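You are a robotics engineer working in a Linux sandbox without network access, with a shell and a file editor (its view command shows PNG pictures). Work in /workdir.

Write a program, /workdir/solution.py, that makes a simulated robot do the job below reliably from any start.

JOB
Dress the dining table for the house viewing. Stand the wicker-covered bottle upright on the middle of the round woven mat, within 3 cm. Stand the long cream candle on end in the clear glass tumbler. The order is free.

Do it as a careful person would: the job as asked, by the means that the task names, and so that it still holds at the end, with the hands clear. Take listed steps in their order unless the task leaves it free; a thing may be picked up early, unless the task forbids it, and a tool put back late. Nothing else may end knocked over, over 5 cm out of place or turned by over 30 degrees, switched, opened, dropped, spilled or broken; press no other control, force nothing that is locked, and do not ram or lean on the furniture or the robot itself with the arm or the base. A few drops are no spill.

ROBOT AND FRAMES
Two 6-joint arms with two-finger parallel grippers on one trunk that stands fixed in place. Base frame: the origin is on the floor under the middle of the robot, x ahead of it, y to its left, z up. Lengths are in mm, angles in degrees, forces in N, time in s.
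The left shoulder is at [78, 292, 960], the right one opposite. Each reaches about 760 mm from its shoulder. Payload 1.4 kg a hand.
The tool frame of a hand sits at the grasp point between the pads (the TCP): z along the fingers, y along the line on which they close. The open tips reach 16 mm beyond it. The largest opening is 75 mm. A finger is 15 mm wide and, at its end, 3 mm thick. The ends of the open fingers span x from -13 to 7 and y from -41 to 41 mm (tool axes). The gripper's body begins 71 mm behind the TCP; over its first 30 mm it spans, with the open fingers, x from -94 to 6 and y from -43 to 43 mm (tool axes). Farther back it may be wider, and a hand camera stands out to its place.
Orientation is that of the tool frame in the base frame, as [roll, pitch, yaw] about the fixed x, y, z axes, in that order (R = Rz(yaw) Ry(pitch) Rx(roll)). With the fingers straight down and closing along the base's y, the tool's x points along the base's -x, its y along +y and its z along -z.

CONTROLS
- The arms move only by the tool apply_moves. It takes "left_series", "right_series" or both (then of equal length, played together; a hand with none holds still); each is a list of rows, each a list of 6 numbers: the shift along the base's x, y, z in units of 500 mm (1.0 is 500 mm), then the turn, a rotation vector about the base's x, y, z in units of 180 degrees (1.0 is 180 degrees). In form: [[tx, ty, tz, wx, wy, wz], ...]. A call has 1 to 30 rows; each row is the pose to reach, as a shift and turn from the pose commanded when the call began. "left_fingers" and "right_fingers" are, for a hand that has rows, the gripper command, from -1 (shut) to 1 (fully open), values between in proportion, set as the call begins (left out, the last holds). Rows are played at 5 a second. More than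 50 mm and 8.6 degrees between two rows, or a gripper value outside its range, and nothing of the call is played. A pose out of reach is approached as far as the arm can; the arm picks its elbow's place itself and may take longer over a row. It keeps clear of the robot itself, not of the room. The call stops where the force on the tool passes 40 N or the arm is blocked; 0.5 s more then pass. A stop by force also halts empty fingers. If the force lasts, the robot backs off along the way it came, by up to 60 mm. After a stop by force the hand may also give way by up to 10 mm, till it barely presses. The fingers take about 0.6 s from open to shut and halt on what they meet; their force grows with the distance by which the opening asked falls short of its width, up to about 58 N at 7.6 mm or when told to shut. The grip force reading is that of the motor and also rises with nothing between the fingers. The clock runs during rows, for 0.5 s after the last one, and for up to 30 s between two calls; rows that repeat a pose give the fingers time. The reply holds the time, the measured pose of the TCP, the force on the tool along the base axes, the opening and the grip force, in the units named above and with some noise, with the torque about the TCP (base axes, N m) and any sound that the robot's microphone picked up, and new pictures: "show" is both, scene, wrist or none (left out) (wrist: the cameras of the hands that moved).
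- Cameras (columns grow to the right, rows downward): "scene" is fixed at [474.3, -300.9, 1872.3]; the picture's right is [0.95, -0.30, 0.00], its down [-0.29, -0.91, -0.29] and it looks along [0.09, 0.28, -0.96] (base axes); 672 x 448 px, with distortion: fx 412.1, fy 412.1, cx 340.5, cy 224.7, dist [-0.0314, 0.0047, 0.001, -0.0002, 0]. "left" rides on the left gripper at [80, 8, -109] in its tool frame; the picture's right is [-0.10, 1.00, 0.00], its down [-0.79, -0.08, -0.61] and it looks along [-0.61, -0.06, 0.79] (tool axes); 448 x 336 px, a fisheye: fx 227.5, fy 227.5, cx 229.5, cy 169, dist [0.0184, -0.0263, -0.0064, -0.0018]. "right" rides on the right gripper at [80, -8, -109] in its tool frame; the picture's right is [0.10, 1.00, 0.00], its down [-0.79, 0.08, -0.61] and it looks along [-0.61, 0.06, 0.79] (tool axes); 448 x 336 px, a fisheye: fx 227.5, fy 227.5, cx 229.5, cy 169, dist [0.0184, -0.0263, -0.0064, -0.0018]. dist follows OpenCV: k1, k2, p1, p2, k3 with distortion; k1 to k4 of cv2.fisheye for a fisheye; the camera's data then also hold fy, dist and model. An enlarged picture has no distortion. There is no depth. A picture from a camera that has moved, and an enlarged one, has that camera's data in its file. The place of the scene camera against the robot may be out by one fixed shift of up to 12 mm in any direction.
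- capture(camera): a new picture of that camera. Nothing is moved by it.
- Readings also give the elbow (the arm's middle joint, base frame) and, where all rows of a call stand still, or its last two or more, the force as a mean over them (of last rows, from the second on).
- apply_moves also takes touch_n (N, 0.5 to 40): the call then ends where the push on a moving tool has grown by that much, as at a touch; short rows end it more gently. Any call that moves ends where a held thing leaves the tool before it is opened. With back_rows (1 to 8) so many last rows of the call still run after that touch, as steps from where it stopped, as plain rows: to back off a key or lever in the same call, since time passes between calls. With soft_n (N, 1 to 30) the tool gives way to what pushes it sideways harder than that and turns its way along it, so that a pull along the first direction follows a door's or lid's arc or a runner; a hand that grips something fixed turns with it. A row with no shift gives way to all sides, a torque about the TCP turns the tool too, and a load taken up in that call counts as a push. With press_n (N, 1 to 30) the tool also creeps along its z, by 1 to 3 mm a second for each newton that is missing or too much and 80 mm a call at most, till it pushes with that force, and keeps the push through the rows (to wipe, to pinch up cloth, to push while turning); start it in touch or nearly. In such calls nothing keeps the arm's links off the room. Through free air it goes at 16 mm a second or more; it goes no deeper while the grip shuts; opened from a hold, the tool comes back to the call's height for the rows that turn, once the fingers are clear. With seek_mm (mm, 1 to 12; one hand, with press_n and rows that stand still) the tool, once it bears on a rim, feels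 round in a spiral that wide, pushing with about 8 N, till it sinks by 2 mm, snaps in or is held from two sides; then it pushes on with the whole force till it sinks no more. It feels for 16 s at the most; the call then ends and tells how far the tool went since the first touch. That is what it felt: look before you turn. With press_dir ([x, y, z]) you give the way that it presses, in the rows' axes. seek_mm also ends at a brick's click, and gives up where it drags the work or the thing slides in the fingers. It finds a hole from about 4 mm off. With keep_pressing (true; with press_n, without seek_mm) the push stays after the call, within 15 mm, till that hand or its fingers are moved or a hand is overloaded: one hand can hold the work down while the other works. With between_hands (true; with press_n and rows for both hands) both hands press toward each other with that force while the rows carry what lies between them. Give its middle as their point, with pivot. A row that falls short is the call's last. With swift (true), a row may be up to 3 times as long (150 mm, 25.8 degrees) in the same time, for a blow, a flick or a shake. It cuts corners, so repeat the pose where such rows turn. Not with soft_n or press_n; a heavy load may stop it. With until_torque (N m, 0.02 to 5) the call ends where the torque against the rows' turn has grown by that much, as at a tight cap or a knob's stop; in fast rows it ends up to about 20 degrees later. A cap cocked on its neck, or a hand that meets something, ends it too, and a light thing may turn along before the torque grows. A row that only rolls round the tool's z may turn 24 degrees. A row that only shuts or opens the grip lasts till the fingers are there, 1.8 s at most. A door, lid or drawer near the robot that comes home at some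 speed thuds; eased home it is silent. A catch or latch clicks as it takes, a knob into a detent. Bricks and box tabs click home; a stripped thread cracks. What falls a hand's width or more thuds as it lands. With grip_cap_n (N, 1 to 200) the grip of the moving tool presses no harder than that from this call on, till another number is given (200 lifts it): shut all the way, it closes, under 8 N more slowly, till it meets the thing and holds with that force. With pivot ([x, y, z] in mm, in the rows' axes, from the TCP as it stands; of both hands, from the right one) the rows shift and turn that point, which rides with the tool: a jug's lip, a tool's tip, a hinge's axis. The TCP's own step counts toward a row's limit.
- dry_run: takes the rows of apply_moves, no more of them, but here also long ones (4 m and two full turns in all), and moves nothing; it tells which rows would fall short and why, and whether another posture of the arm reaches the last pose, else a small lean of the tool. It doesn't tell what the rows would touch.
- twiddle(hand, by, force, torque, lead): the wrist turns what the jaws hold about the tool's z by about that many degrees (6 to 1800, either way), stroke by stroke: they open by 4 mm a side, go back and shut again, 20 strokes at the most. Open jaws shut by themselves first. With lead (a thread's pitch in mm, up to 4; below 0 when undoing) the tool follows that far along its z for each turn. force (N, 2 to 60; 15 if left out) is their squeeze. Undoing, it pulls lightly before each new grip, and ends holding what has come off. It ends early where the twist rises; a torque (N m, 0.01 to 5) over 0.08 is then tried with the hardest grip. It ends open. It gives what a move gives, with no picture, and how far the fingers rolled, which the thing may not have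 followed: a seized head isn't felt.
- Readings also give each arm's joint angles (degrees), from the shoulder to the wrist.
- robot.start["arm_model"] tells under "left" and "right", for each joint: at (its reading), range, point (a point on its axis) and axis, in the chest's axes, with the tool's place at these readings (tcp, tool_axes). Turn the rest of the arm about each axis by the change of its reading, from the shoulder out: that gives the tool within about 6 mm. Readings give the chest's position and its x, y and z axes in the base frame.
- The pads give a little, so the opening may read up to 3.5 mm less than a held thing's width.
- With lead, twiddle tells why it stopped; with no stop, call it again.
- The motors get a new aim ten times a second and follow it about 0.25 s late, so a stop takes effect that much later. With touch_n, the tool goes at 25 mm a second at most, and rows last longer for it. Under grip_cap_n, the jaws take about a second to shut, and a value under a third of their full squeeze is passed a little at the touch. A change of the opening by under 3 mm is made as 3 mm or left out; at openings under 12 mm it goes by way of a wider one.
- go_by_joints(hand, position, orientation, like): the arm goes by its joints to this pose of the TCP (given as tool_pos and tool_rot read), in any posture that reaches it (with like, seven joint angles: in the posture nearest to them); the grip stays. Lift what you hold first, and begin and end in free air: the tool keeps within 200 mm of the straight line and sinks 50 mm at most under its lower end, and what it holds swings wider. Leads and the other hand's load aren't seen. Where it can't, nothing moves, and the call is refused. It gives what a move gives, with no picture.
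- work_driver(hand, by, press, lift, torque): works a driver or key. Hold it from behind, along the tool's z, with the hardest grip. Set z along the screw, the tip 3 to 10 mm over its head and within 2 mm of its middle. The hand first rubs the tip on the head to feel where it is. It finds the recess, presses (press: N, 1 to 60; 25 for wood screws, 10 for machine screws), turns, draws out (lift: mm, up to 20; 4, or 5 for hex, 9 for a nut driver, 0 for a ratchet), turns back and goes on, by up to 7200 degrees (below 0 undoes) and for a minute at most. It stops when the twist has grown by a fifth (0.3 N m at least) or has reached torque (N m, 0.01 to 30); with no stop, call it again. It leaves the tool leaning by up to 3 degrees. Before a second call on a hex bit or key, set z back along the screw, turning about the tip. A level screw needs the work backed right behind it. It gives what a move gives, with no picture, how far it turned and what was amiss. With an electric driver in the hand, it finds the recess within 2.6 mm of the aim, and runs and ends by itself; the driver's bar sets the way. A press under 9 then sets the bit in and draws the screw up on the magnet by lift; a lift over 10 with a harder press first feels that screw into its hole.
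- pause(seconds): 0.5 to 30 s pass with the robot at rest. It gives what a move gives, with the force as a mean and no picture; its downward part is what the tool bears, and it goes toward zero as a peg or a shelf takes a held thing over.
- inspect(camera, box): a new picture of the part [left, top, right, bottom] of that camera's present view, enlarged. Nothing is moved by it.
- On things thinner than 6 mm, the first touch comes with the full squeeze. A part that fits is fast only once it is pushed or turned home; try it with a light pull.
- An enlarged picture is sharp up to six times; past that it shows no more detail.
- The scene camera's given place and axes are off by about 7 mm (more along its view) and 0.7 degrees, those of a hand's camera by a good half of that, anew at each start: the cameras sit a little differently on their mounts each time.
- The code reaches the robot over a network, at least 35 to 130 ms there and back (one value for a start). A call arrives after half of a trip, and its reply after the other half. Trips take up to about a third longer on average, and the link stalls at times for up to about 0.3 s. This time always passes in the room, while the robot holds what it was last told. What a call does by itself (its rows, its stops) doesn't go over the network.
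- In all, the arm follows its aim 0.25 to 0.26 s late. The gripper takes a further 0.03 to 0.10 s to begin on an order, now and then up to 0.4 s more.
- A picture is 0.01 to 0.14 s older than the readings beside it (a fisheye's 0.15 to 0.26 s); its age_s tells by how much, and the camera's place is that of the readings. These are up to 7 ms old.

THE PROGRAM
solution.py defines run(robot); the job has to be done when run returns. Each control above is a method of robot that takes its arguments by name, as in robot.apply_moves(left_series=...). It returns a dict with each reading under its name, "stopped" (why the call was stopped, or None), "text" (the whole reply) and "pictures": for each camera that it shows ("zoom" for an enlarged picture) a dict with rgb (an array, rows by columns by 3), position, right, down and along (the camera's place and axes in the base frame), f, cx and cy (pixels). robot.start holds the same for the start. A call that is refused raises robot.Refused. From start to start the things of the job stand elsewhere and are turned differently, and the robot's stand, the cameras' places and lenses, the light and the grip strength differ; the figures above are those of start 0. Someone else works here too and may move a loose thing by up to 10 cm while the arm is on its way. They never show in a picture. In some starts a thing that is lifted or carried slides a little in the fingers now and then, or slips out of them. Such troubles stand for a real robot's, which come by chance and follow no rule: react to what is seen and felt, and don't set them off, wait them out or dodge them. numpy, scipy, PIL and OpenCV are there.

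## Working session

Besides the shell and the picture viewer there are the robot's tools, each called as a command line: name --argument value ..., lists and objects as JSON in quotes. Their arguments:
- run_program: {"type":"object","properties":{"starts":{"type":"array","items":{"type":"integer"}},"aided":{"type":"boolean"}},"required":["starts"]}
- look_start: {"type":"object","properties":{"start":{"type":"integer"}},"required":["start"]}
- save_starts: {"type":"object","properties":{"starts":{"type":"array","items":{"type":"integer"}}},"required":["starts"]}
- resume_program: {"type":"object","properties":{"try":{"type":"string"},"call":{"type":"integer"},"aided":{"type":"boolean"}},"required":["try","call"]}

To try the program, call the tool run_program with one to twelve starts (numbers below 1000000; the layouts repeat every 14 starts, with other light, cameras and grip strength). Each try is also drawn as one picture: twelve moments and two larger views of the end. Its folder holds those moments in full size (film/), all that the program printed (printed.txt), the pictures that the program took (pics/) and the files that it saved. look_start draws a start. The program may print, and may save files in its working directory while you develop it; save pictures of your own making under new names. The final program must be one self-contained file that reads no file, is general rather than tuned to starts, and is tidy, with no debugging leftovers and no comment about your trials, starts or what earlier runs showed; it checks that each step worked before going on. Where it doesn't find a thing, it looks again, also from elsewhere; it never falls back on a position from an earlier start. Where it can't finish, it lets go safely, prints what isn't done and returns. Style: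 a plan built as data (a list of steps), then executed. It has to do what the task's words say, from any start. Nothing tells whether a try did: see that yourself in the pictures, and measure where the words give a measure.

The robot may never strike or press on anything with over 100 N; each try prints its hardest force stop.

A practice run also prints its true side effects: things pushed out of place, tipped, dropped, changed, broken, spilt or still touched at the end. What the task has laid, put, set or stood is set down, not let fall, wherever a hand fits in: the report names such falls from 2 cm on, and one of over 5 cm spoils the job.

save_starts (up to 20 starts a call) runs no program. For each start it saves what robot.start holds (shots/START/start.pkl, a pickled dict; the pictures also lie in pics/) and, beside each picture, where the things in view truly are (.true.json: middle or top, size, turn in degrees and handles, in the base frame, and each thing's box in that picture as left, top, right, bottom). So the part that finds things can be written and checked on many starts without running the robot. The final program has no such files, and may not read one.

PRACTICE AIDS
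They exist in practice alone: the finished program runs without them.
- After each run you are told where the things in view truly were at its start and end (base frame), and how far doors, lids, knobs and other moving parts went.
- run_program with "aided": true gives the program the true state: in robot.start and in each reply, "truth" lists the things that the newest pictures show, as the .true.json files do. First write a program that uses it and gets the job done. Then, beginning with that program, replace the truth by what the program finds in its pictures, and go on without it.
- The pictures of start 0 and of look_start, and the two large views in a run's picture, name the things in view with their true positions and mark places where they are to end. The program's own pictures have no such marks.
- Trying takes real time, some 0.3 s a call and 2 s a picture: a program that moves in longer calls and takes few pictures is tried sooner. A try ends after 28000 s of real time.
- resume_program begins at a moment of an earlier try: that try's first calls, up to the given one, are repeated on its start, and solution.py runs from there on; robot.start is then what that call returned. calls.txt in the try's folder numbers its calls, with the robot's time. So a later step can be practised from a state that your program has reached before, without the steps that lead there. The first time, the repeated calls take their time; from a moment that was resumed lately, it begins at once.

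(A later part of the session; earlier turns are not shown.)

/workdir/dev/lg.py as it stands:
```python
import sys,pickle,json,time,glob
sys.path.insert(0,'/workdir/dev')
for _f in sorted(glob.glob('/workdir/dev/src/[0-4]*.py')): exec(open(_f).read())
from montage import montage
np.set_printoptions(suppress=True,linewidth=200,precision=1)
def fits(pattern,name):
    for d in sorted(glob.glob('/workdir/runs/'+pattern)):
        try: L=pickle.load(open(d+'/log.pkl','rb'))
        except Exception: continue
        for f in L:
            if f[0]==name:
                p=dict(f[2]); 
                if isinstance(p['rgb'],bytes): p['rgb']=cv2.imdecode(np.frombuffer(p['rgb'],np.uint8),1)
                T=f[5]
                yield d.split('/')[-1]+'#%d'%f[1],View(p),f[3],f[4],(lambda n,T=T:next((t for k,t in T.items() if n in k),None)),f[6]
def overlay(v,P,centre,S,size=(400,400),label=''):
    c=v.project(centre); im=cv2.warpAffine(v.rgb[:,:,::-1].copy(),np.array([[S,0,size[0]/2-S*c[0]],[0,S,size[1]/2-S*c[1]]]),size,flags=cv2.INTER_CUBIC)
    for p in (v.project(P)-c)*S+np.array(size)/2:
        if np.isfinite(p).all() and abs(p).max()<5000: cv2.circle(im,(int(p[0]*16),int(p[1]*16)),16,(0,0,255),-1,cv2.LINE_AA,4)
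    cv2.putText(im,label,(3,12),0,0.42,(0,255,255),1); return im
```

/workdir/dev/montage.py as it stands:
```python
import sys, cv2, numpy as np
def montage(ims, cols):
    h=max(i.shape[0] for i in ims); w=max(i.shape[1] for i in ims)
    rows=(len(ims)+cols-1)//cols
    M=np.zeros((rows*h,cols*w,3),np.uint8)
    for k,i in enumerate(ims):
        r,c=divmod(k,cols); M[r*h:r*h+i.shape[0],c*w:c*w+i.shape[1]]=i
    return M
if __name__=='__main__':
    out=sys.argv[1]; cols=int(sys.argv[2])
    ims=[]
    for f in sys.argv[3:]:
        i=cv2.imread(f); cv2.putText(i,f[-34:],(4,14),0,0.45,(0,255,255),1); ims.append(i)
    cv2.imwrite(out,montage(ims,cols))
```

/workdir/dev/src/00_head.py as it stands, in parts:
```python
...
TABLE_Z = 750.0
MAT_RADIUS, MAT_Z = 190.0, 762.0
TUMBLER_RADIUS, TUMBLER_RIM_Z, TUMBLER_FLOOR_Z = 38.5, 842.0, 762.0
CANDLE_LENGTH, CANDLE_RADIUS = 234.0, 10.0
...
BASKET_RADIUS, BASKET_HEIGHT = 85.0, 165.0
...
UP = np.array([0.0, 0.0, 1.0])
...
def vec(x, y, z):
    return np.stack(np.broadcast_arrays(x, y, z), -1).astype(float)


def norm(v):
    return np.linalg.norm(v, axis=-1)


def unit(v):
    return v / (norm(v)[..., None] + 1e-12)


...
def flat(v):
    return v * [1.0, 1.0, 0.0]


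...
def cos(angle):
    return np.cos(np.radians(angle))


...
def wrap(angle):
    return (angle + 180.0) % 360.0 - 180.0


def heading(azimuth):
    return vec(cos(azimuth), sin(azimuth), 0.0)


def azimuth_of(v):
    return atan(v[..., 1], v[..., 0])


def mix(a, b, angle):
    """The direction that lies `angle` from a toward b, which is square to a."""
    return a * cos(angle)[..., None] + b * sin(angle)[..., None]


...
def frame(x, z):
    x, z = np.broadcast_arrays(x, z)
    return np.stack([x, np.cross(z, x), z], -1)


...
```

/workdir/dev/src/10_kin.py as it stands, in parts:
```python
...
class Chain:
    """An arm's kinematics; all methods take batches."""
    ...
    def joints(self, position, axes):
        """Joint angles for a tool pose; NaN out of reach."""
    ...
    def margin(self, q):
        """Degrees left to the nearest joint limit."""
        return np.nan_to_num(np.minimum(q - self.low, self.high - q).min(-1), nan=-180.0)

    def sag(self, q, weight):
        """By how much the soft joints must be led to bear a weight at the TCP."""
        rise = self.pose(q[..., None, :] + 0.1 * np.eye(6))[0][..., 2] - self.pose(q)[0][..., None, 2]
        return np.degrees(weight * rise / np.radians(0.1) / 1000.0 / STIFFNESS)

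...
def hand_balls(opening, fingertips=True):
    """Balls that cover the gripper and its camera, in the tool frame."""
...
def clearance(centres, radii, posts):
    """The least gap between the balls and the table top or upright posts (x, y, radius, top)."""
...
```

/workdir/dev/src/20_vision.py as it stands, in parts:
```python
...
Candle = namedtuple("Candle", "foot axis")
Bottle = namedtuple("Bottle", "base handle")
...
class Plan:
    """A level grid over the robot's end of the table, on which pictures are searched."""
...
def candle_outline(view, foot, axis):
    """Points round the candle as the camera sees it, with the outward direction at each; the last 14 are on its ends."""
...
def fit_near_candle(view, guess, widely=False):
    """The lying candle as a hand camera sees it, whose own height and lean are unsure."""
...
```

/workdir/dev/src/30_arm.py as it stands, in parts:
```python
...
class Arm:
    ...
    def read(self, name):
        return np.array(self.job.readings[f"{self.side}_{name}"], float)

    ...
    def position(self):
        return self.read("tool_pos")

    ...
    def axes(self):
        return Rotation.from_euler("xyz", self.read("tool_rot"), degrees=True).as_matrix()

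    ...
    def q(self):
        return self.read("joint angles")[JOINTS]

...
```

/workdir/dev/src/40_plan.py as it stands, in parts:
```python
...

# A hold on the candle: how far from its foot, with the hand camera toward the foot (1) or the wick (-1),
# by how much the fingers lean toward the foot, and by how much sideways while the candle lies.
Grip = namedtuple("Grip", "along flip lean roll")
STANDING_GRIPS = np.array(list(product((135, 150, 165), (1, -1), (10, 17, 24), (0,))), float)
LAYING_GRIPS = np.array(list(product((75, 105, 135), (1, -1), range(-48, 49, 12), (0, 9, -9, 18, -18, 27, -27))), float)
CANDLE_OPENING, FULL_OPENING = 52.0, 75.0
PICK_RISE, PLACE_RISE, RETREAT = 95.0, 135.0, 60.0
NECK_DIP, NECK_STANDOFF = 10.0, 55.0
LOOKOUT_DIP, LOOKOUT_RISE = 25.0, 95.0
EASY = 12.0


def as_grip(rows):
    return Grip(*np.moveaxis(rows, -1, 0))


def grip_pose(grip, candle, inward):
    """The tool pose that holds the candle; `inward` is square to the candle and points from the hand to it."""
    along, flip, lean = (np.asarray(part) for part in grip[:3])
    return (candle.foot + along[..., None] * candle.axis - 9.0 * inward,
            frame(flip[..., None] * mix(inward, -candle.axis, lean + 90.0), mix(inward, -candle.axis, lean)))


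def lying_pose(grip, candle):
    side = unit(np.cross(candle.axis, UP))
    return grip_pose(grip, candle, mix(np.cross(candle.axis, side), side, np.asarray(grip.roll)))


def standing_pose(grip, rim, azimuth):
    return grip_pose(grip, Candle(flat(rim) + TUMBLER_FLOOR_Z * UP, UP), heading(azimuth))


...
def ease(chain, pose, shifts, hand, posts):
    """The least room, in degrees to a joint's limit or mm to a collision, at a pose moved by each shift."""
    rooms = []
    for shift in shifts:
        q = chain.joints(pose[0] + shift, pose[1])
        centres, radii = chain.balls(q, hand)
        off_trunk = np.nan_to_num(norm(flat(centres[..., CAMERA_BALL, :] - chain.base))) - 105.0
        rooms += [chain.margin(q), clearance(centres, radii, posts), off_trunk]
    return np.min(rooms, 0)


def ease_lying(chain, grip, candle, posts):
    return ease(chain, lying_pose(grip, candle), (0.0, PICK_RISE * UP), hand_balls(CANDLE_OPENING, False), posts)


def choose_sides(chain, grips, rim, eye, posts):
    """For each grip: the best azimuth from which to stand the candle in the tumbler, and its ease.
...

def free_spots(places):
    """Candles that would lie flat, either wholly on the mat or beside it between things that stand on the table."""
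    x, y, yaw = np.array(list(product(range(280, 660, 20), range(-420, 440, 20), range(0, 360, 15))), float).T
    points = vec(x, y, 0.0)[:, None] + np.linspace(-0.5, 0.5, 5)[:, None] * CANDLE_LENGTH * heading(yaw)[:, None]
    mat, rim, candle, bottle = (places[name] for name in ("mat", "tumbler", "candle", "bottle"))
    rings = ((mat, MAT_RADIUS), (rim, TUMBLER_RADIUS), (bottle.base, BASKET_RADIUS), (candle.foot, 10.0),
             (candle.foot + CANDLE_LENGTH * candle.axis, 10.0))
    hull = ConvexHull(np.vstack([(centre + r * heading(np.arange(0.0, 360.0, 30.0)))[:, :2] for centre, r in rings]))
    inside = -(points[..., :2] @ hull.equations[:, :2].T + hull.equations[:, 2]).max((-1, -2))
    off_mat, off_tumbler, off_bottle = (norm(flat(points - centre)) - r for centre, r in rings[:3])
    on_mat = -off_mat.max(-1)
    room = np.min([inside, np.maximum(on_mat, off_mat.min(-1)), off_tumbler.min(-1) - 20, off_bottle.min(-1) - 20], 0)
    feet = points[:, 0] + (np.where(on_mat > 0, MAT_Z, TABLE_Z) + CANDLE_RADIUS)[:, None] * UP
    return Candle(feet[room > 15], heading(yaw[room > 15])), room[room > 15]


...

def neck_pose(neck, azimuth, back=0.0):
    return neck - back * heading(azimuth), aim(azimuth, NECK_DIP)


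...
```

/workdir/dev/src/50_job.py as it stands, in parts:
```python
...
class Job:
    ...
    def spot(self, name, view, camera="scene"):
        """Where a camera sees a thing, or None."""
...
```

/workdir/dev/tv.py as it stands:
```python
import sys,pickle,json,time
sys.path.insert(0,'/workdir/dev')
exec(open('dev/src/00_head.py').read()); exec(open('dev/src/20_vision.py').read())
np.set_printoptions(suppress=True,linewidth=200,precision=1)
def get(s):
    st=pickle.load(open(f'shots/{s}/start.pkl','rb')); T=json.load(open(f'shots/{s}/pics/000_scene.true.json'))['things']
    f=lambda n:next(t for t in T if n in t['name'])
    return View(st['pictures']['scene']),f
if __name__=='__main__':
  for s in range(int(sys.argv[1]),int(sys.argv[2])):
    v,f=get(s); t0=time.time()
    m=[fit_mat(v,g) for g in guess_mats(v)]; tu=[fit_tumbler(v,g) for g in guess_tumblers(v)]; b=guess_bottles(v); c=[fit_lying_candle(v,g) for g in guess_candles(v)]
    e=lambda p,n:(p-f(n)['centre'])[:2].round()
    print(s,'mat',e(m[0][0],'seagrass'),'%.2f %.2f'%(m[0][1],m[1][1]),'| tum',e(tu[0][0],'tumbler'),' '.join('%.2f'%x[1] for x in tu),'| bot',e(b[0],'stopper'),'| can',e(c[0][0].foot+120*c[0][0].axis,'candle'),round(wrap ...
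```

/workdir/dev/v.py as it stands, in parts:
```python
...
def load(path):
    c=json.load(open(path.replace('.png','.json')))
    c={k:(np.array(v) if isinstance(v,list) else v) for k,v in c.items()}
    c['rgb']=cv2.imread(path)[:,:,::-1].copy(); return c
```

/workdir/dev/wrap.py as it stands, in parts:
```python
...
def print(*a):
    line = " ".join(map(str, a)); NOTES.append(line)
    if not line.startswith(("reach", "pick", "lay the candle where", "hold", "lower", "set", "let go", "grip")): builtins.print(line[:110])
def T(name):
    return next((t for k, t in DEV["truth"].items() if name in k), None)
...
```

```bash
cd /workdir; python - <<'EOF'
s=open('dev/tf3.py').read()
s=s[:s.index("    out=[]")]+'''    cd=Candle(foot,u); rooms=ease_lying(k,as_grip(LAYING_GRIPS),cd,posts); g=as_grip(LAYING_GRIPS)
    keep=on>8; sp=Candle(sp.foot[keep],sp.axis[keep]); on=on[keep]; fr=free[keep]; E=np.c_[x[ok],y[ok],wrap(yaw[ok]),edge[ok],om[ok],ot[ok]][keep]
    best=[]
    for i in np.where((rooms>8)&(abs(g.roll)<=(0 if L else 18))&(g.along>80))[0]:
        for roll in (0.,):
            r=np.minimum(ease_lying(k,as_grip(LAYING_GRIPS[i])._replace(roll=roll),sp,posts),on)
            w=np.minimum(np.minimum(r,rooms[i]),15)*3+np.minimum(fr,60); j=np.argmax(w); best.append((w[j],LAYING_GRIPS[i],rooms[i],r[j],E[j]))
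    best.sort(key=lambda b:-b[0]); print(L,'max pick room',rooms.max().round())
    for b in best[:3]: print('    ',round(b[0]),b[1],round(b[2]),round(b[3]),b[4].round())
print(k.low,k.high)
'''
open('dev/tf4.py','w').write(s)
EOF
python dev/tf4.py
```

```text
0 max pick room 21.0
     75 [135.   1. -36.  18.] 21 25 [430. 210. -90.  30.  34.  48.]
     75 [135.   1. -24.  18.] 21 23 [430. 210. -90.  30.  34.  48.]
     72 [105.   1. -12.  18.] 14 25 [430. 210. -90.  30.  34.  48.]
1 max pick room 34.0
     105 [105.   1. -36.   0.] 32 15 [360. 320.  90.  60.  76. 135.]
     105 [105.   1. -24.   0.] 34 20 [360. 300.  90.  60.  62. 144.]
     105 [105.   1. -12.   0.] 25 27 [360. 300.  90.  60.  62. 144.]
2 max pick room 35.0
     105 [105.   1. -36.   0.] 32 16 [390. 320.  50.  63.  67.  72.]
     105 [105.   1. -24.   0.] 34 16 [390. 320.  50.  63.  67.  72.]
     105 [105.   1. -12.   0.] 33 16 [390. 320.  50.  63.  67.  72.]
3 max pick room 34.0
     105 [105.   1. -36.   0.] 32 15 [360. 320.  90.  60.  76. 110.]
     105 [105.   1. -24.   0.] 34 20 [360. 300.  90.  60.  62. 119.]
     105 [105.   1. -12.   0.] 25 27 [360. 300.  90.  60.  62. 119.]
4 max pick room 34.0
     105 [105.   1. -36.   0.] 28 20 [370. 260. -90.  66.  62.  80.]
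     105 [105.   1. -24.   0.] 24 28 [370. 260. -90.  66.  62.  80.]
     105 [105.   1. -12.   0.] 23 20 [370. 260.  90.  66.  62.  80.]
5 max pick room 30.0
     105 [105.   1. -36.   0.] 21 20 [370. 260. -90.  66.  62.  92.]
     105 [105.   1. -24.   0.] 21 28 [370. 260. -90.  66.  62.  92.]
     105 [105.   1. -12.   0.] 22 20 [370. 260.  90.  66.  62.  92.]
10 max pick room 34.0
     75 [135.   1. -24.   0.] 33 10 [550. 310. -90.  81.  55.  53.]
     73 [105.   1. -36.   0.] 32 22 [380. 250. -90.  28.  28.  42.]
     73 [105.   1. -24.   0.] 34 18 [380. 250. -90.  28.  28.  42.]
11 max pick room 34.0
     105 [105.   1. -36.   0.] 27 23 [410. 250. -90.  62.  62.  94.]
     105 [105.   1. -24.   0.] 22 29 [410. 250. -90.  62.  62.  94.]
     105 [105.   1. -12.   0.] 21 19 [410. 250.  90.  62.  62.  94.]
12 max pick room 35.0
     105 [105.   1. -36.   0.] 32 24 [370. 240.  60.  64.  65.  82.]
     105 [105.   1. -24.   0.] 34 24 [370. 240.  60.  64.  65.  82.]
     105 [105.   1. -12.   0.] 35 24 [370. 240.  60.  64.  65.  82.]
[-148.   -88.    24.8  -88.     2.  -118. ] [173. 118. 175.  88. 178. 118.]
```

```bash
cd /workdir; cat > dev/tf5.py <<'EOF'
exec(open('dev/tv.py').read().split("if __name__")[0]); exec(open('dev/src/10_kin.py').read()); exec(open('dev/src/40_plan.py').read()); from montage import montage
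st=pickle.load(open('shots/0/start.pkl','rb')); k,kr=[Chain(st['arm_model'][s],np.array(st['chest position'])) for s in ('left','right')]
G=np.array(list(product((120,135,150,165,180),(1,-1),(-7,0,5,10,17,24,31,38),(0,10,-10,20,-20,30,-30))),float)
for L in range(14):
    v,t=get(L); c=t('candle'); u=heading(c['yaw']); foot=np.array(c['centre'])-120*u; T=np.array(t('tumbler')['centre'],float); T[2]=842
    posts=[(T[0],T[1],41,842)]
    az,rooms=choose_sides(k,G,T,v.position,posts); a=ease_lying(k,as_grip(G),Candle(foot,u),posts); tot=np.minimum(a,rooms)
    print(L,c['yaw'],' | '.join('%s %d %d'%(G[i],a[i],rooms[i]) for i in np.argsort(-tot+0.1*abs(G[:,3]))[:3]))
EOF
python dev/tf5.py
```

```text
0 73.0 [120.   1.   5.  30.] 12 18 | [135.   1.   5.  30.] 10 20 | [150.   1.   0.  30.] 8 8
1 -11.0 [120.   1.  -7. -20.] 5 -18 | [120.   1.  -7. -30.] 10 -18 | [120.  -1.   5.  20.] -41 -12
2 12.0 [120.  -1.  10. -30.] -39 7 | [135.  -1.  10. -30.] -40 8 | [120.  -1.   5. -30.] -41 3
3 14.0 [120.   1.  -7.  20.] 9 -23 | [120.   1.  -7.  30.] 14 -23 | [120.  -1.   5. -20.] -40 -3
4 12.0 [120.   1.   5.  10.] 11 16 | [120.   1.   5.   0.] 7 16 | [135.   1.   5.  10.] 8 18
5 10.0 [135.   1.  -7.  20.] 7 -27 | [135.   1.  -7.  30.] 8 -27 | [120.   1.  -7.   0.] 5 -31
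6 -131.0 [135.  -1.  31.   0.] 28 23 | [120.  -1.  38.   0.] 26 22 | [135.  -1.  31.  10.] 27 23
7 179.0 [120.  -1.  31.   0.] 33 15 | [120.  -1.  31.  10.] 27 15 | [120.  -1.  31. -10.] 27 15
8 177.0 [135.  -1.  31.   0.] 28 21 | [150.  -1.  24.   0.] 32 21 | [135.  -1.  24.   0.] 23 21
9 -176.0 [120.  -1.  31.   0.] 20 20 | [135.  -1.  31.   0.] 27 20 | [120.  -1.  38.   0.] 24 19
10 6.0 [120.  -1.   5. -10.] -43 -7 | [120.  -1.   0. -10.] -44 -44 | [120.  -1.   0. -20.] -39 -44
11 -1.0 [120.   1.   5. -10.] 12 20 | [120.   1.   5.   0.] 11 20 | [120.   1.   5. -20.] 13 20
12 -3.0 [120.   1.  10.   0.] 9 12 | [120.   1.  10. -10.] 9 12 | [135.   1.   5.   0.] 14 8
13 -25.0 [165.   1.   5. -10.] 26 27 | [180.   1.   5. -10.] 25 29 | [150.   1.   5.   0.] 24 23
```

```bash
cd /workdir; cat > dev/tf6.py <<'EOF'
exec(open('dev/tv.py').read().split("if __name__")[0]); exec(open('dev/src/10_kin.py').read()); exec(open('dev/src/40_plan.py').read())
st=pickle.load(open('shots/0/start.pkl','rb')); k,kr=[Chain(st['arm_model'][s],np.array(st['chest position'])) for s in ('left','right')]
print(k.upper,k.fore,k.neck,k.tool,k.offset,k.base,k.bend)
span=lambda e:np.sqrt(k.upper**2+k.fore**2+2*k.upper*k.fore*cos(e))
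L=0; v,t=get(L); c=t('candle'); u=heading(c['yaw']); foot=np.array(c['centre'])-120*u; T=np.array(t('tumbler')['centre'],float); T[2]=842; posts=[(T[0],T[1],41,842)]
for along in (45,60,75,105,135):
  for lean in (-48,-36,-24,-12,0):
    row=[]
    for roll in (0,9,14,18,22,27):
        g=Grip(along,1,lean,roll); q=k.joints(*lying_pose(g,Candle(foot,u))); q2=k.joints(lying_pose(g,Candle(foot,u))[0]+95*UP,lying_pose(g,Candle(foot,u))[1])
        row.append('%4.0f/%4.0f/%4.0f'%(span(11.5)-span(q[2]-k.bend),span(11.5)-span(q2[2]-k.bend),ease_lying(k,g,Candle(foot,u),posts)))
    print(along,lean,*row)
EOF
python dev/tf6.py
```

```text
264.04226934337606 252.2314809852252 74.03872291600018 [ 44.   -0.  166.3] 19.954197553397115 [ 60. 300. 960.] 13.758746101080632
45 -48  nan/ nan/-999   33/  19/  -3   52/  38/  -9   67/  54/ -14   82/  70/ -19   99/  89/ -24
45 -36  nan/ nan/-999   30/  13/  -2   51/  34/  -8   67/  51/ -11   83/  67/ -15  101/  88/ -19
45 -24  nan/ nan/-999   22/   4/  -1   44/  25/  -6   60/  42/  -9   77/  59/ -12   96/  80/ -18
45 -12  nan/ nan/-999   10/ nan/-999   31/  13/  -6   48/  30/  -9   64/  47/ -14   84/  68/ -20
45 0  nan/ nan/-999  nan/ nan/-999   14/ nan/-999   30/  13/  -5   45/  29/  -8   64/  49/ -14
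60 -48  nan/ nan/-999   33/  19/  -2   52/  39/  -7   67/  54/ -10   81/  70/ -16   99/  88/ -22
60 -36  nan/ nan/-999   29/  12/  -1   49/  33/  -5   65/  49/  -8   81/  66/ -13   99/  86/ -19
60 -24  nan/ nan/-999   19/   1/   0   40/  22/  -4   57/  39/  -7   73/  56/ -12   93/  77/ -18
60 -12  nan/ nan/-999    6/ nan/-999   27/   9/  -1   43/  25/  -5   59/  42/ -10   79/  63/ -15
60 0  nan/ nan/-999  nan/ nan/-999    8/ nan/-999   24/   7/   2   39/  23/  -0   58/  43/  -4
75 -48  nan/ nan/-999   33/  19/   1   52/  39/  -2   66/  54/  -8   81/  69/ -14   98/  88/ -21
75 -36  nan/ nan/-999   27/  10/   2   47/  31/  -2   63/  47/  -5   78/  63/ -10   97/  83/ -15
75 -24  nan/ nan/-999   16/ nan/-999   37/  19/   1   53/  36/  -4   69/  53/  -9   89/  73/ -15
75 -12  nan/ nan/-999    1/ nan/-999   22/   4/   7   38/  21/   3   54/  37/  -2   73/  58/  -6
75 0  nan/ nan/-999  nan/ nan/-999    2/ nan/-999   17/   1/   3   33/  17/  10   51/  37/   7
105 -48  nan/ nan/-999   31/  18/   8   49/  37/   5   64/  52/   1   78/  66/  -3   94/  84/  -7
105 -36  nan/ nan/-999   22/   5/   9   42/  26/   8   57/  42/   4   72/  58/  -0   90/  77/  -4
105 -24  nan/ nan/-999    8/ nan/-999   29/  11/  16   45/  28/  12   60/  44/   8   79/  64/   4
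105 -12  nan/ nan/-999  nan/ nan/-999   11/ nan/-999   27/  10/  14   42/  26/  17   61/  46/   9
105 0  nan/ nan/-999  nan/ nan/-999  nan/ nan/-999    4/ nan/-999   19/   4/   7   37/  23/  11
135 -48  nan/ nan/-999   27/  14/   8   45/  33/   7   59/  47/   7   72/  62/   6   88/  79/   2
135 -36  nan/ nan/-999   15/ nan/-999   34/  19/  22   50/  35/  21   64/  50/  18   82/  69/  14
135 -24  nan/ nan/-999  nan/ nan/-999   19/   2/   4   35/  18/  21   50/  34/  16   68/  54/   9
135 -12  nan/ nan/-999  nan/ nan/-999  nan/ nan/-999   14/ nan/-999   29/  13/   8   48/  33/  -1
135 0  nan/ nan/-999  nan/ nan/-999  nan/ nan/-999  nan/ nan/-999    3/ nan/-999   21/   7/  11
```

```bash
cd /workdir; python - <<'EOF'
s=open('dev/src/10_kin.py').read()
s=s.replace('''    def sag(self, q, weight):''','''    def slack(self, q):
        """By how much the arm can still stretch."""
        span = [np.sqrt(self.upper ** 2 + self.fore ** 2 + 2 * self.upper * self.fore * cos(elbow - self.bend))
                for elbow in (self.low[2], q[..., 2])]
        return np.nan_to_num(span[0] - span[1])

    def sag(self, q, weight):''')
open('dev/src/10_kin.py','w').write(s)
s=open('dev/src/40_plan.py').read()
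a=s.index('# A hold on the candle'); b=s.index('def standing_pose')
s=s[:a]+'''# A hold on the candle: how far from its foot, with the hand camera toward the foot (1) or the wick (-1),
# and by how much the fingers lean toward the foot. While the candle lies, they may also roll round it.
Grip = namedtuple("Grip", "along flip lean")
STANDING_GRIPS = np.array(list(product((135, 150, 165), (1, -1), (10, 17, 24, 31))), float)
LAYING_GRIPS = np.array(list(product((90, 105, 120, 135, 150), (1, -1), range(-48, 49, 12))), float)
ROLLS = np.array([0.0, 8.0, -8.0, 15.0, -15.0, 21.0, -21.0])
CANDLE_OPENING, FULL_OPENING = 52.0, 75.0
PICK_RISE, PLACE_RISE, RETREAT = 95.0, 135.0, 60.0
NECK_DIP, NECK_STANDOFF = 10.0, 55.0
LOOKOUT_DIP, LOOKOUT_RISE = 25.0, 95.0
EASY = 12.0


def as_grip(rows):
    return Grip(*np.moveaxis(rows, -1, 0))


def grip_pose(grip, candle, inward):
    """The tool pose that holds the candle; `inward` is square to the candle and points from the hand to it."""
    along, flip, lean = (np.asarray(part) for part in grip)
    return (candle.foot + along[..., None] * candle.axis - 9.0 * inward,
            frame(flip[..., None] * mix(inward, -candle.axis, lean + 90.0), mix(inward, -candle.axis, lean)))


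def lying_pose(grip, candle, roll):
    side = unit(np.cross(candle.axis, UP))
    return grip_pose(grip, candle, mix(np.cross(candle.axis, side), side, np.asarray(roll)))


'''+s[b:]
s=s.replace("rooms += [chain.margin(q), clearance(centres, radii, posts), off_trunk]","rooms += [chain.margin(q), chain.slack(q) - 12.0, clearance(centres, radii, posts), off_trunk]")
s=s.replace('''def ease_lying(chain, grip, candle, posts):
    return ease(chain, lying_pose(grip, candle), (0.0, PICK_RISE * UP), hand_balls(CANDLE_OPENING, False), posts)
''','''def ease_lying(chain, grip, candle, posts, rolls=ROLLS):
    """The ease of holding the lying candle, and the best roll for it; a small roll is preferred."""
    hand = hand_balls(CANDLE_OPENING, fingertips=False)
    rooms = [np.minimum(ease(chain, lying_pose(grip, candle, roll), (0.0, PICK_RISE * UP), hand, posts), 22.0)
             - 0.3 * abs(roll) for roll in rolls]
    return np.max(rooms, 0), rolls[np.argmax(rooms, 0)]
''')
a=s.index('def free_spots'); b=s.index('def neck_pose')
s=s[:a]+'''def free_spots(chain, places, inside):
    """Candles that would lie flat on the table top, and the room round each."""
    x, y, yaw = np.array(list(product(range(280, 680, 15), range(-260, 260, 20), range(0, 360, 15))), float).T
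    points = (vec(x, y + chain.base[1], TABLE_Z + CANDLE_RADIUS)[:, None]
              + np.linspace(-0.5, 0.5, 7)[:, None] * CANDLE_LENGTH * heading(yaw)[:, None])
    gaps = [inside(points[..., :2]) - 15.0]
    for name, radius in (("mat", MAT_RADIUS), ("tumbler", TUMBLER_RADIUS + 10.0), ("bottle", BASKET_RADIUS + 10.0)):
        if name in places:
            gaps.append(norm(flat(points - (places[name].base if name == "bottle" else places[name]))) - radius)
    room = np.min(gaps, (0, 2))
    return Candle(points[room > 10, 0], heading(yaw[room > 10])), room[room > 10]


def choose_relaying(chain, candle, spots, room, standing_grips, posts):
    """A grip that takes the candle to a spot from which a standing grip can take it, and that spot."""
    onward = np.max([ease_lying(chain, as_grip(row), spots, posts, ROLLS[:5])[0] for row in standing_grips], 0)
    handy = onward > 5.0
    spots, room, onward = Candle(spots.foot[handy], spots.axis[handy]), room[handy], onward[handy]
    grips = as_grip(LAYING_GRIPS)
    taking = ease_lying(chain, grips, candle, posts)[0]
    merits = taking - 0.03 * abs(grips.lean) - 0.05 * abs(grips.along - 105.0)
    options = []
    for i in np.argsort(-merits)[:10] if handy.any() else ():
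        grip = as_grip(LAYING_GRIPS[i])
        laying = np.minimum(ease_lying(chain, grip, spots, posts, ROLLS[:5])[0], onward)
        worth = np.minimum(laying, EASY + 6) + 0.25 * np.minimum(room, 60.0)
        j = np.argmax(worth)
        if min(taking[i], laying[j]) > 0:
            options.append((merits[i] + worth[j], grip, Candle(spots.foot[j], spots.axis[j])))
    return max(options, key=lambda option: option[0])[1:] if options else None


'''+s[b:]
open('dev/src/40_plan.py','w').write(s)
EOF
cat > dev/tf.py <<'EOF'
exec(open('dev/tv.py').read().split("if __name__")[0]); exec(open('dev/src/10_kin.py').read()); exec(open('dev/src/40_plan.py').read())
st=pickle.load(open('shots/0/start.pkl','rb')); k,kr=[Chain(st['arm_model'][s],np.array(st['chest position'])) for s in ('left','right')]
plan=Plan(4.0); MK=pickle.load(open('dev/masks.pkl','rb'))
for L in range(14):
    v,t=get(L); c=t('candle'); u=heading(c['yaw']); foot=np.array(c['centre'])-120*u; T=np.array(t('tumbler')['centre'],float); T[2]=842
    B=Bottle(vec(*t('demi')['centre'][:2],750),t('demi')['yaw']-80); M=vec(*t('seagrass')['centre'][:2],762)
    top=cv2.morphologyEx(MK[L].astype(np.uint8),cv2.MORPH_CLOSE,np.ones((25,25),np.uint8)); room=cv2.distanceTransform(np.pad(top,1),cv2.DIST_L2,5)[1:-1,1:-1]*4.0
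    R=RegularGridInterpolator((plan.x[:,0],plan.y[0]),room.astype(float),bounds_error=False,fill_value=0.0)
    posts=[(T[0],T[1],41,842)]; cd=Candle(foot,u); t0=time.time()
    az,rooms=choose_sides(k,STANDING_GRIPS,T,v.position,posts)
    a,roll=ease_lying(k,as_grip(STANDING_GRIPS),cd,posts); tot=np.minimum(a,rooms); i=np.argmax(tot)
    print('layout',L,'direct',STANDING_GRIPS[i],roll[i],a[i].round(),rooms[i].round(),az[i].round())
    if tot[i]<EASY:
        H=STANDING_GRIPS[rooms>=min(18,rooms.max())]
        g,sp=choose_relaying(k,cd,*free_spots(k,dict(mat=M,tumbler=T,bottle=B),R),H,posts)
        mid=sp.foot+117*sp.axis; pts=sp.foot+np.linspace(0,234,9)[:,None]*sp.axis; on=ease_lying(k,as_grip(H),sp,posts); j=np.argmax(on[0])
        print('    relay',np.array(g),'take',np.array(ease_lying(k,g,cd,posts)),'lay',np.array(ease_lying(k,g,sp,posts)),'to',mid[:2],azimuth_of(sp.axis).round(),'next',H[j],on[0][j].round(),on[1][j],'edge %d mat %d tum %d'%(R(pts[:,:2]).min(),norm(flat(pts-M)).min()-190,norm(flat(pts-T)).min()-38),'%.1fs'%(time.time()-t0))
EOF
python dev/tf.py
```

```text
layout 0 direct [135.  -1.  10.] 21.0 -11.0 8.0 -65.0
    relay [120.   1. -24.] take [13.5 21. ] lay [19.5 -8. ] to [445. 220.] -90.0 next [135.   1.  10.] 22.0 0.0 edge 45 mat 28 tum 32 1.0s
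layout 1 direct [135.  -1.  10.] -15.0 -64.0 6.0 -40.0
    relay [105.   1. -24.] take [22.  0.] lay [22.  0.] to [385. 340.] 90.0 next [135.   1.  10.] 22.0 0.0 edge 85 mat 75 tum 103 1.9s
layout 2 direct [135.  -1.  10.] -21.0 -52.0 8.0 -30.0
    relay [105.   1. -12.] take [22.  0.] lay [17.9 -8. ] to [565. 360.] -90.0 next [135.  -1.  24.] 20.0 -8.0 edge 83 mat 74 tum 144 2.7s
layout 3 direct [135.  -1.  10.] 15.0 -63.0 8.0 -41.0
    relay [105.   1. -24.] take [22.  0.] lay [22.  0.] to [385. 340.] 90.0 next [135.   1.  10.] 22.0 0.0 edge 85 mat 75 tum 79 2.2s
layout 4 direct [135.   1.  10.] 21.0 -12.0 26.0 -25.0
    relay [105.   1. -12.] take [22.  0.] lay [22.  0.] to [385. 280.] 90.0 next [135.  -1.  24.] 22.0 0.0 edge 81 mat 67 tum 65 2.5s
layout 5 direct [135.  -1.  10.] 0.0 -49.0 8.0 -54.0
    relay [105.   1. -12.] take [21.8  0. ] lay [22.  0.] to [385. 280.] 90.0 next [135.  -1.  24.] 22.0 0.0 edge 81 mat 67 tum 77 2.0s
layout 6 direct [135.  -1.  24.] 0.0 22.0 22.0 74.0
layout 7 direct [135.  -1.  17.] 0.0 22.0 8.0 -49.0
    relay [105.  -1.  12.] take [22.  0.] lay [22.  0.] to [460. 320.] -105.0 next [135.   1.  10.] 22.0 0.0 edge 66 mat 56 tum 62 0.8s
layout 8 direct [135.  -1.  31.] 0.0 22.0 22.0 -38.0
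layout 9 direct [135.  -1.  31.] 0.0 22.0 20.0 -53.0
layout 10 direct [135.   1.  10.] 0.0 -999.0 20.0 -25.0
    relay [105.   1. -24.] take [22.  0.] lay [17.5 15. ] to [595. 300.] 90.0 next [135.  -1.  24.] 18.0 15.0 edge 91 mat 57 tum 97 1.9s
layout 11 direct [135.   1.  10.] -8.0 -12.0 30.0 -15.0
    relay [105.   1. -24.] take [22.  0.] lay [22.  0.] to [490. 260.] 60.0 next [135.   1.  10.] 20.0 8.0 edge 83 mat 66 tum 70 1.9s
layout 12 direct [135.   1.  10.] 0.0 6.0 13.0 -15.0
    relay [105.   1.   0.] take [22.  0.] lay [22.  0.] to [385. 260.] 60.0 next [135.   1.  17.] 22.0 0.0 edge 78 mat 69 tum 73 3.0s
layout 13 direct [135.   1.  10.] 0.0 20.0 31.0 -12.0
```

```bash
cd /workdir; sed -n 30,42p runs/021_start20/calls.txt | cut -c1-260; cat runs/021_start20/printed.txt | cut -c1-200 | head -60
```

```text
30 34.9 s capture
31 35.0 s inspect
32 36.0 s apply_moves
33 36.9 s apply_moves
34 37.0 s capture
35 37.1 s inspect
36 38.5 s apply_moves
37 39.2 s apply_moves
38 40.0 s apply_moves
39 40.7 s apply_moves
40 41.5 s apply_moves
41 42.2 s apply_moves
42 43.0 s apply_moves
   #3 t6       TRUE candle [342.0, 303.0, 761.0] -131.00 0 [750.0, 772.0]
   #3 t6       TRUE demi [499.0, -340.0, 883.0] -90.00 0 [750.0, 1016.0]
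   #3 t6       TRUE tumbler [496.0, 371.0, 796.0] 25.00 0 [750.0, 842.0]
   #3 t6       TRUE seagrass [491.0, -42.0, 759.0] -91.00 0 [756.0, 762.0]
   #3 t6 spot mat [491.4 -59.6 762. ] 0.65
   #4 t6 spot bottle ([ 500.5 -361.   750. ] 186.00) 0.76
   #5 t6 spot tumbler [497.4 361.8 842. ] 0.99
   #7 t6 spot candle ([420.5 384.4 760. ] [-0.6 -0.8  0. ]) 0.89
   #7 t6 direct (135.00 -1.00 24.00 0.00) 22.02 -56.97
reach for the candle
   #9 t11 near candle [348.8 305.  765. ] -128.46 0.86
   #12 t14 near candle [350.3 308.7 765.5] -128.22 0.86
pick the candle up
   #26 t26 touch [341.8 297.  766.1]
hold the candle upright over the tumbler
lower the candle into the tumbler
   #30 t35       TRUE candle [495.0, 381.0, 1022.0] -139.00 89 [901.0, 1143.0]
   #31 t35 rim [-0.  0.  0.] 0.80
   #31 t35 held candle [ -0.6 -11.4  -0. ] [-0.8 -0.7] 1.00
   #34 t37       TRUE candle [496.0, 370.0, 1020.0] -140.00 90 [899.0, 1141.0]
   #35 t37 rim [1.4 0.4 0. ] 0.81
   #35 t37 held candle [ 0.  1. -0.] [-0. -0.] 1.00
   #73 t67 touch [496.6 378.5 888. ] 753.00
set the candle plumb
   #74 t67       TRUE candle [498.0, 368.0, 883.0] -161.00 90 [762.0, 1004.0]
   #75 t67 rim [-0.2  0.5  0. ] 0.86
   #75 t67 held candle [-2.  3.  0.] [-0. -0.] 1.00
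let go of the candle
   #80 t78       TRUE candle [503.0, 373.0, 882.0] 121.00 92 [761.0, 1003.0]
   #80 t78 spot mat [491.3 -59.8 762. ] 0.64
   #81 t78 spot bottle ([ 500.3 -361.1  750. ] 186.00) 0.76
   #82 t78 spot tumbler [497.6 362.3 842. ] 1.00
   #83 t78 bottle off by [   9.  -301.4   -0. ]
reach for the bottle
   #85 t81 neck [ 487.1 -340.4  979.7] [ 8.4 -0.7] 0.54
   #87 t84 neck [ 505.  -337.2  981. ] [-5.3  2.2] 0.60
   #90 t88 neck [ 509.3 -338.5  985. ] [-6.8  1.8] 0.61
   #91 t90 at neck [ 0.1 -1.1  0.7]
grip the bottle's neck
set the bottle on the mat
let go of the bottle
   #97 t108       TRUE demi [485.0, -49.0, 895.0] -61.00 0 [762.0, 1028.0]
   #97 t108 spot mat [490.7 -60.1 762. ] 0.64
   #98 t108 spot bottle ([484.7 -68.6 750. ] 219.00) 0.84
   #99 t108 spot tumbler [497.6 362.3 842. ] 1.00
   #100 t108 bottle off by [-4.6 -2.7  0. ]
The table is dressed.
```

```bash
cd /workdir; python - <<'EOF'
import json
d=json.load(open('shots/0/pics/000_scene.true.json')); print({k:(v if k!='things' else len(v)) for k,v in d.items()})
for t in d['things']: print(str(t)[:330])
EOF
ls pics | head -40
```

```text
{'time_s': 0.0, 'things': 5}
{'name': 'wicker demijohn', 'centre': [649.0, -340.0, 883.0], 'size': [170.0, 172.0, 266.0], 'yaw': -90.0, 'tilt': 0, 'foot_top_z': [750.0, 1016.0], 'box': [375, 298, 454, 380]}
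{'name': 'round seagrass mat', 'centre': [607.0, -44.0, 759.0], 'size': [380.0, 380.0, 6.0], 'yaw': -90.0, 'tilt': 0, 'foot_top_z': [756.0, 762.0], 'box': [282, 174, 421, 308]}
{'name': 'dinner candle', 'centre': [643.0, 356.0, 761.0], 'size': [241.0, 21.0, 22.0], 'yaw': 73.0, 'tilt': 0, 'foot_top_z': [750.0, 772.0], 'box': [318, 77, 326, 149]}
{'name': 'tumbler', 'centre': [515.0, 302.0, 796.0], 'size': [80.0, 78.0, 92.0], 'yaw': 102.0, 'tilt': 0, 'foot_top_z': [750.0, 842.0], 'box': [268, 112, 298, 151]}
{'name': 'green stopper', 'centre': [650.0, -340.0, 1014.0], 'size': [40.0, 40.0, 28.0], 'yaw': -90.0, 'tilt': 0, 'foot_top_z': [1000.0, 1028.0], 'box': [414, 326, 434, 348]}
```

```bash
cd /workdir; for s in 10 43 11; do echo == $s; grep -v "spot\|TRUE [dts]" runs/021_start$s/printed.txt | cut -c1-170 | head -34; done
```

```text
== 10
   #3 t7       TRUE candle [575.0, 237.0, 761.0] 6.00 0 [750.0, 772.0]
   #7 t7 relay (105.00 1.00 -12.00 0.00) -16.00 [417.9  17.9 772. ] -135.00
reach for the candle
   #9 t13 near candle [581.2 231.2 762.9] 6.03 0.84
   #11 t15 near candle [590.2 232.  758. ] 6.02 0.84
pick the candle up
   #23 t26 touch [579.3 227.8 767.4]
lay the candle where it can be taken for standing
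   #40 t48 touch [451.1  32.1 783.4]
   #45 t60       TRUE candle [455.0, 39.0, 773.0] -136.00 36 [757.0, 788.0]
   #48 t60 bottle off by [ -10.4 -340.    -0. ]
reach for the bottle
   #50 t64 neck [ 484.2 -348.4  946.4] [-4.2 -2.8] 0.45
trouble: it is no longer where it was
trouble: a pose is out of the right arm's reach
   #56 t70 bottle off by [ -10.8 -340.5   -0. ]
reach for the bottle
   #58 t74 neck [ 484.5 -348.8  946.3] [-4.3 -2.9] 0.44
   #60 t78 neck [ 494.2 -395.5  992.8] [ 3.7 10.1] 0.66
   #63 t82 neck [ 485.6 -395.   984.2] [5.3 5.1] 0.60
   #66 t84 neck [ 486.6 -391.7  982.7] [5.2 5.8] 0.64
   #68 t88 at neck [ 1.   0.7 -1.2]
grip the bottle's neck
set the bottle on the mat
let go of the bottle
   #77 t105 bottle off by [ -5.5 -11.6   0. ]
reach for the bottle
   #79 t109 neck [488.5 -81.2 983.5] [4.9 3.9] 0.45
   #81 t112 neck [505.3 -64.  980.2] [-4.  1.] 0.64
   #84 t115 neck [512.8 -56.5 989. ] [-5.5  2. ] 0.59
   #87 t118 neck [498.3 -62.3 981.8] [ 0.9 -1.2] 0.57
   #90 t120 neck [505.6 -63.3 983.7] [-2.2  4.6] 0.63
   #93 t125 at neck [ 0.8 -0.2 -1.3]
grip the bottle's neck
== 43
   #3 t6       TRUE candle [567.0, 296.0, 761.0] -11.00 0 [750.0, 772.0]
   #7 t6 relay (105.00 1.00 -12.00 0.00) 0.00 [460.8 322.9 760. ] 75.00
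reach for the candle
   #9 t12 near candle [579.8 290.9 762.6] -13.24 0.78
   #13 t16 near candle [587.7 288.5 761. ] -13.53 0.77
pick the candle up
   #29 t31 touch [575.  291.7 767. ]
lay the candle where it can be taken for standing
   #48 t52 touch [480.  297.7 769.8]
   #53 t63       TRUE candle [469.0, 291.0, 763.0] 76.00 62 [744.0, 781.0]
   #56 t63 bottle off by [-129.6 -348.5   -0. ]
reach for the bottle
   #58 t66 neck [ 403.6 -350.3 1008.9] [2.7 3.8] 0.63
   #60 t69 neck [ 406.2 -342.5 1012.5] [-3.9  1.4] 0.57
   #64 t73 neck [ 406.5 -341.7 1012.6] [-11.2   1.6] 0.62
   #66 t76 at neck [0.1 0.8 1.4]
grip the bottle's neck
set the bottle on the mat
let go of the bottle
   #72 t93       TRUE candle [470.0, 292.0, 762.0] 76.00 60 [744.0, 781.0]
   #75 t93 bottle off by [ -3.5 -24.6   0. ]
reach for the bottle
   #77 t96 neck [ 530.1   -2.  1028.2] [0.7 3.3] 0.64
   #79 t99 neck [ 530.2   -0.2 1028.3] [-8.7 -3.8] 0.68
   #83 t103 neck [ 531.4   -0.2 1027.9] [-10.5  -5. ] 0.72
   #85 t106 at neck [ 0.9  0.4 -0.8]
grip the bottle's neck
set the bottle on the mat
let go of the bottle
   #91 t123       TRUE candle [471.0, 292.0, 762.0] 76.00 55 [744.0, 781.0]
   #94 t123 bottle off by [-8.3 -4.   0. ]
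The table is dressed.
== 11
   #3 t6       TRUE candle [474.0, 343.0, 761.0] -1.00 0 [750.0, 772.0]
   #7 t6 relay (105.00 1.00 0.00 0.00) 0.00 [440. 237. 760.] -90.00
reach for the candle
   #9 t12 near candle [477.1 339.4 760.8] -3.20 0.85
   #13 t17 near candle [474.  338.2 763.6] -3.23 0.85
pick the candle up
   #31 t34 touch [462.2 339.3 766.1]
lay the candle where it can be taken for standing
   #50 t56 touch [434.5 254.6 764.4]
   #55 t67       TRUE candle [433.0, 243.0, 761.0] -89.00 36 [745.0, 777.0]
   #58 t67 bottle off by [   9.7 -299.9   -0. ]
reach for the bottle
   #60 t70 neck [ 581.2 -350.2  997.2] [4.2 1.9] 0.60
   #62 t74 neck [ 590.6 -343.5  997.5] [-4.1  4.2] 0.59
   #65 t77 neck [ 592.7 -343.9  999.6] [-3.4  4.8] 0.60
   #67 t81 at neck [0.6 1.2 0.3]
grip the bottle's neck
set the bottle on the mat
let go of the bottle
   #76 t97 bottle off by [-5.4 -1.6  0. ]
The table is dressed.
```

```bash
cd /workdir; cat > dev/n1.py <<'EOF'
exec(open('/workdir/dev/lg.py').read())
ims=[]
for n,(tag,v,a,out,T,rd) in enumerate(fits('021_start*','fit_near_candle'),1):
    g=Candle(*a[0]); c,q=fit_near_candle(v,g,a[1]); t=T('candle'); u=heading(t['yaw']); e=c.foot+120*c.axis-t['centre']
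    print(n,tag,a[1],'q %.2f'%q,'along %.0f side %.0f z %.0f'%(e@u,e@np.cross(UP,u),e[2]),'old %.0f'%((out[0][0]+120*out[0][1]-t['centre'])@u),'cam',np.round([(v.position-c.foot)@u,v.position[2]-760]))
    if str(n) in sys.argv: ims.append(overlay(v,candle_outline(v,c.foot[None],c.axis[None])[0][0],v.position+v.axes[2]*100,1.0,(448,336),'%d %s'%(n,tag)))
if ims: cv2.imwrite('/workdir/dev/m1.png',montage(ims,4))
EOF
python dev/n1.py | awk '{print}' | head -70
```

```text
1 021_start0#9 True q 0.85 along 43 side -12 z -15 old 24 cam [ -9. 186.]
2 021_start0#19 True q 0.85 along 38 side -10 z -13 old 17 cam [ -1. 186.]
3 021_start0#23 False q 0.91 along 32 side -9 z -6 old 28 cam [ -8. 150.]
4 021_start0#33 True q 0.85 along 38 side -10 z -13 old 17 cam [ -2. 186.]
5 021_start0#35 False q 0.91 along 31 side -14 z 1 old 28 cam [ -6. 154.]
6 021_start0#45 True q 0.85 along 53 side -13 z -19 old 33 cam [-17. 189.]
7 021_start10#9 True q 0.87 along 9 side -7 z 0 old 6 cam [-16. 196.]
8 021_start10#11 False q 0.87 along 18 side -7 z -5 old 15 cam [-10. 163.]
9 021_start11#9 True q 0.87 along 6 side -4 z -5 old 3 cam [ 27. 213.]
10 021_start11#13 False q 0.88 along 3 side -5 z -1 old 0 cam [ 25. 174.]
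11 021_start12#9 True q 0.85 along -13 side -2 z -2 old -8 cam [ 36. 215.]
12 021_start12#12 False q 0.86 along -7 side 0 z -5 old -10 cam [ 24. 177.]
13 021_start12#55 True q 0.85 along -6 side -8 z -2 old -1 cam [266. 172.]
14 021_start12#58 False q 0.86 along -11 side -6 z -3 old -7 cam [262. 137.]
15 021_start12#172 True q 0.85 along -6 side -9 z -2 old -2 cam [265. 173.]
16 021_start12#175 False q 0.86 along -10 side -7 z -3 old -6 cam [262. 138.]
17 021_start12#294 True q 0.82 along -6 side -7 z -4 old -3 cam [134. 233.]
18 021_start12#297 False q 0.83 along -4 side -5 z -8 old -1 cam [121. 194.]
19 021_start2#9 True q 0.87 along -3 side 3 z -2 old -7 cam [-12. 196.]
20 021_start2#12 False q 0.87 along 8 side -1 z -5 old 4 cam [ -9. 159.]
21 021_start2#55 True q 0.84 along -13 side -2 z 3 old -2 cam [272. 171.]
22 021_start2#57 False q 0.85 along -10 side -1 z 6 old -11 cam [261. 154.]
23 021_start2#176 True q 0.83 along -10 side -1 z 3 old -6 cam [266. 171.]
24 021_start2#179 False q 0.84 along -15 side -2 z 5 old -10 cam [261. 154.]
25 021_start20#9 True q 0.88 along -10 side 4 z 3 old -6 cam [271. 171.]
26 021_start20#12 False q 0.88 along -13 side 2 z 3 old -10 cam [260. 139.]
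27 021_start31#9 True q 0.85 along 45 side 1 z -11 old 41 cam [-49. 173.]
28 021_start31#12 False q 0.84 along 64 side 2 z -15 old 53 cam [-34. 128.]
29 021_start31#22 True q 0.84 along 44 side 3 z -11 old 43 cam [-47. 176.]
30 021_start31#24 False q 0.84 along 66 side 1 z -15 old 62 cam [-35. 126.]
31 021_start31#64 True q 0.87 along 9 side 0 z -0 old 9 cam [ 64. 225.]
32 021_start31#67 False q 0.86 along 11 side -1 z 2 old 15 cam [ 74. 200.]
33 021_start31#183 True q 0.88 along 2 side -0 z 10 old -3 cam [158. 228.]
34 021_start31#186 False q 0.88 along -1 side 1 z 9 old 2 cam [158. 205.]
35 021_start43#9 True q 0.80 along 17 side -3 z -2 old 14 cam [-14. 199.]
36 021_start43#13 False q 0.80 along 18 side -3 z 1 old 22 cam [  0. 158.]
37 021_start5#9 True q 0.82 along 15 side 1 z -6 old 7 cam [  1. 194.]
38 021_start5#12 False q 0.85 along 18 side -2 z -6 old 15 cam [ -9. 159.]
39 021_start5#56 True q 0.69 along -6 side 9 z 7 old 1 cam [224. 148.]
40 021_start5#58 False q 0.77 along -5 side 7 z 10 old -5 cam [240. 130.]
41 021_start5#104 True q 0.82 along -8 side 6 z 4 old -3 cam [274. 172.]
42 021_start5#106 False q 0.85 along 7 side 6 z 9 old 6 cam [271. 155.]
43 021_start5#233 True q 0.81 along -3 side 5 z 5 old 1 cam [267. 174.]
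44 021_start5#236 False q 0.86 along 6 side 6 z 11 old 11 cam [278. 154.]
45 021_start55#9 True q 0.88 along 12 side 4 z -3 old 12 cam [ 59. 226.]
46 021_start55#11 False q 0.88 along 23 side 1 z -13 old 21 cam [ 63. 193.]
47 021_start55#119 True q 0.88 along 13 side 5 z -4 old 15 cam [ 59. 226.]
48 021_start55#123 False q 0.88 along 21 side 1 z -12 old 26 cam [ 68. 187.]
49 021_start55#227 True q 0.88 along 12 side 4 z -3 old 12 cam [ 59. 222.]
50 021_start55#231 False q 0.87 along 18 side 3 z -9 old 22 cam [ 69. 189.]
51 021_start55#338 True q 0.87 along 9 side 6 z -2 old 12 cam [ 62. 226.]
52 021_start55#341 False q 0.87 along 18 side 2 z -10 old 23 cam [ 69. 191.]
53 021_start7#9 True q 0.77 along -8 side 0 z 2 old -2 cam [192. 196.]
54 021_start7#12 False q 0.81 along -8 side 0 z 4 old -4 cam [212. 164.]
55 021_start7#57 True q 0.97 along 4 side 8 z 3 old 5 cam [107. 236.]
56 021_start7#60 False q 0.89 along 7 side 5 z 1 old 10 cam [136. 206.]
57 021_start93#9 True q 0.82 along -18 side -7 z 14 old -8 cam [269. 172.]
58 021_start93#11 False q 0.82 along -11 side -5 z 17 old -6 cam [254. 153.]
59 021_start93#140 True q 0.84 along -10 side -5 z 15 old -6 cam [276. 171.]
60 021_start93#143 False q 0.84 along -9 side -4 z 17 old -5 cam [270. 151.]
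```

```bash
cd /workdir; python dev/n1.py 1 3 7 8 27 28 35 36 45 46 57 58 >/dev/null
```

```text
(no output)
```

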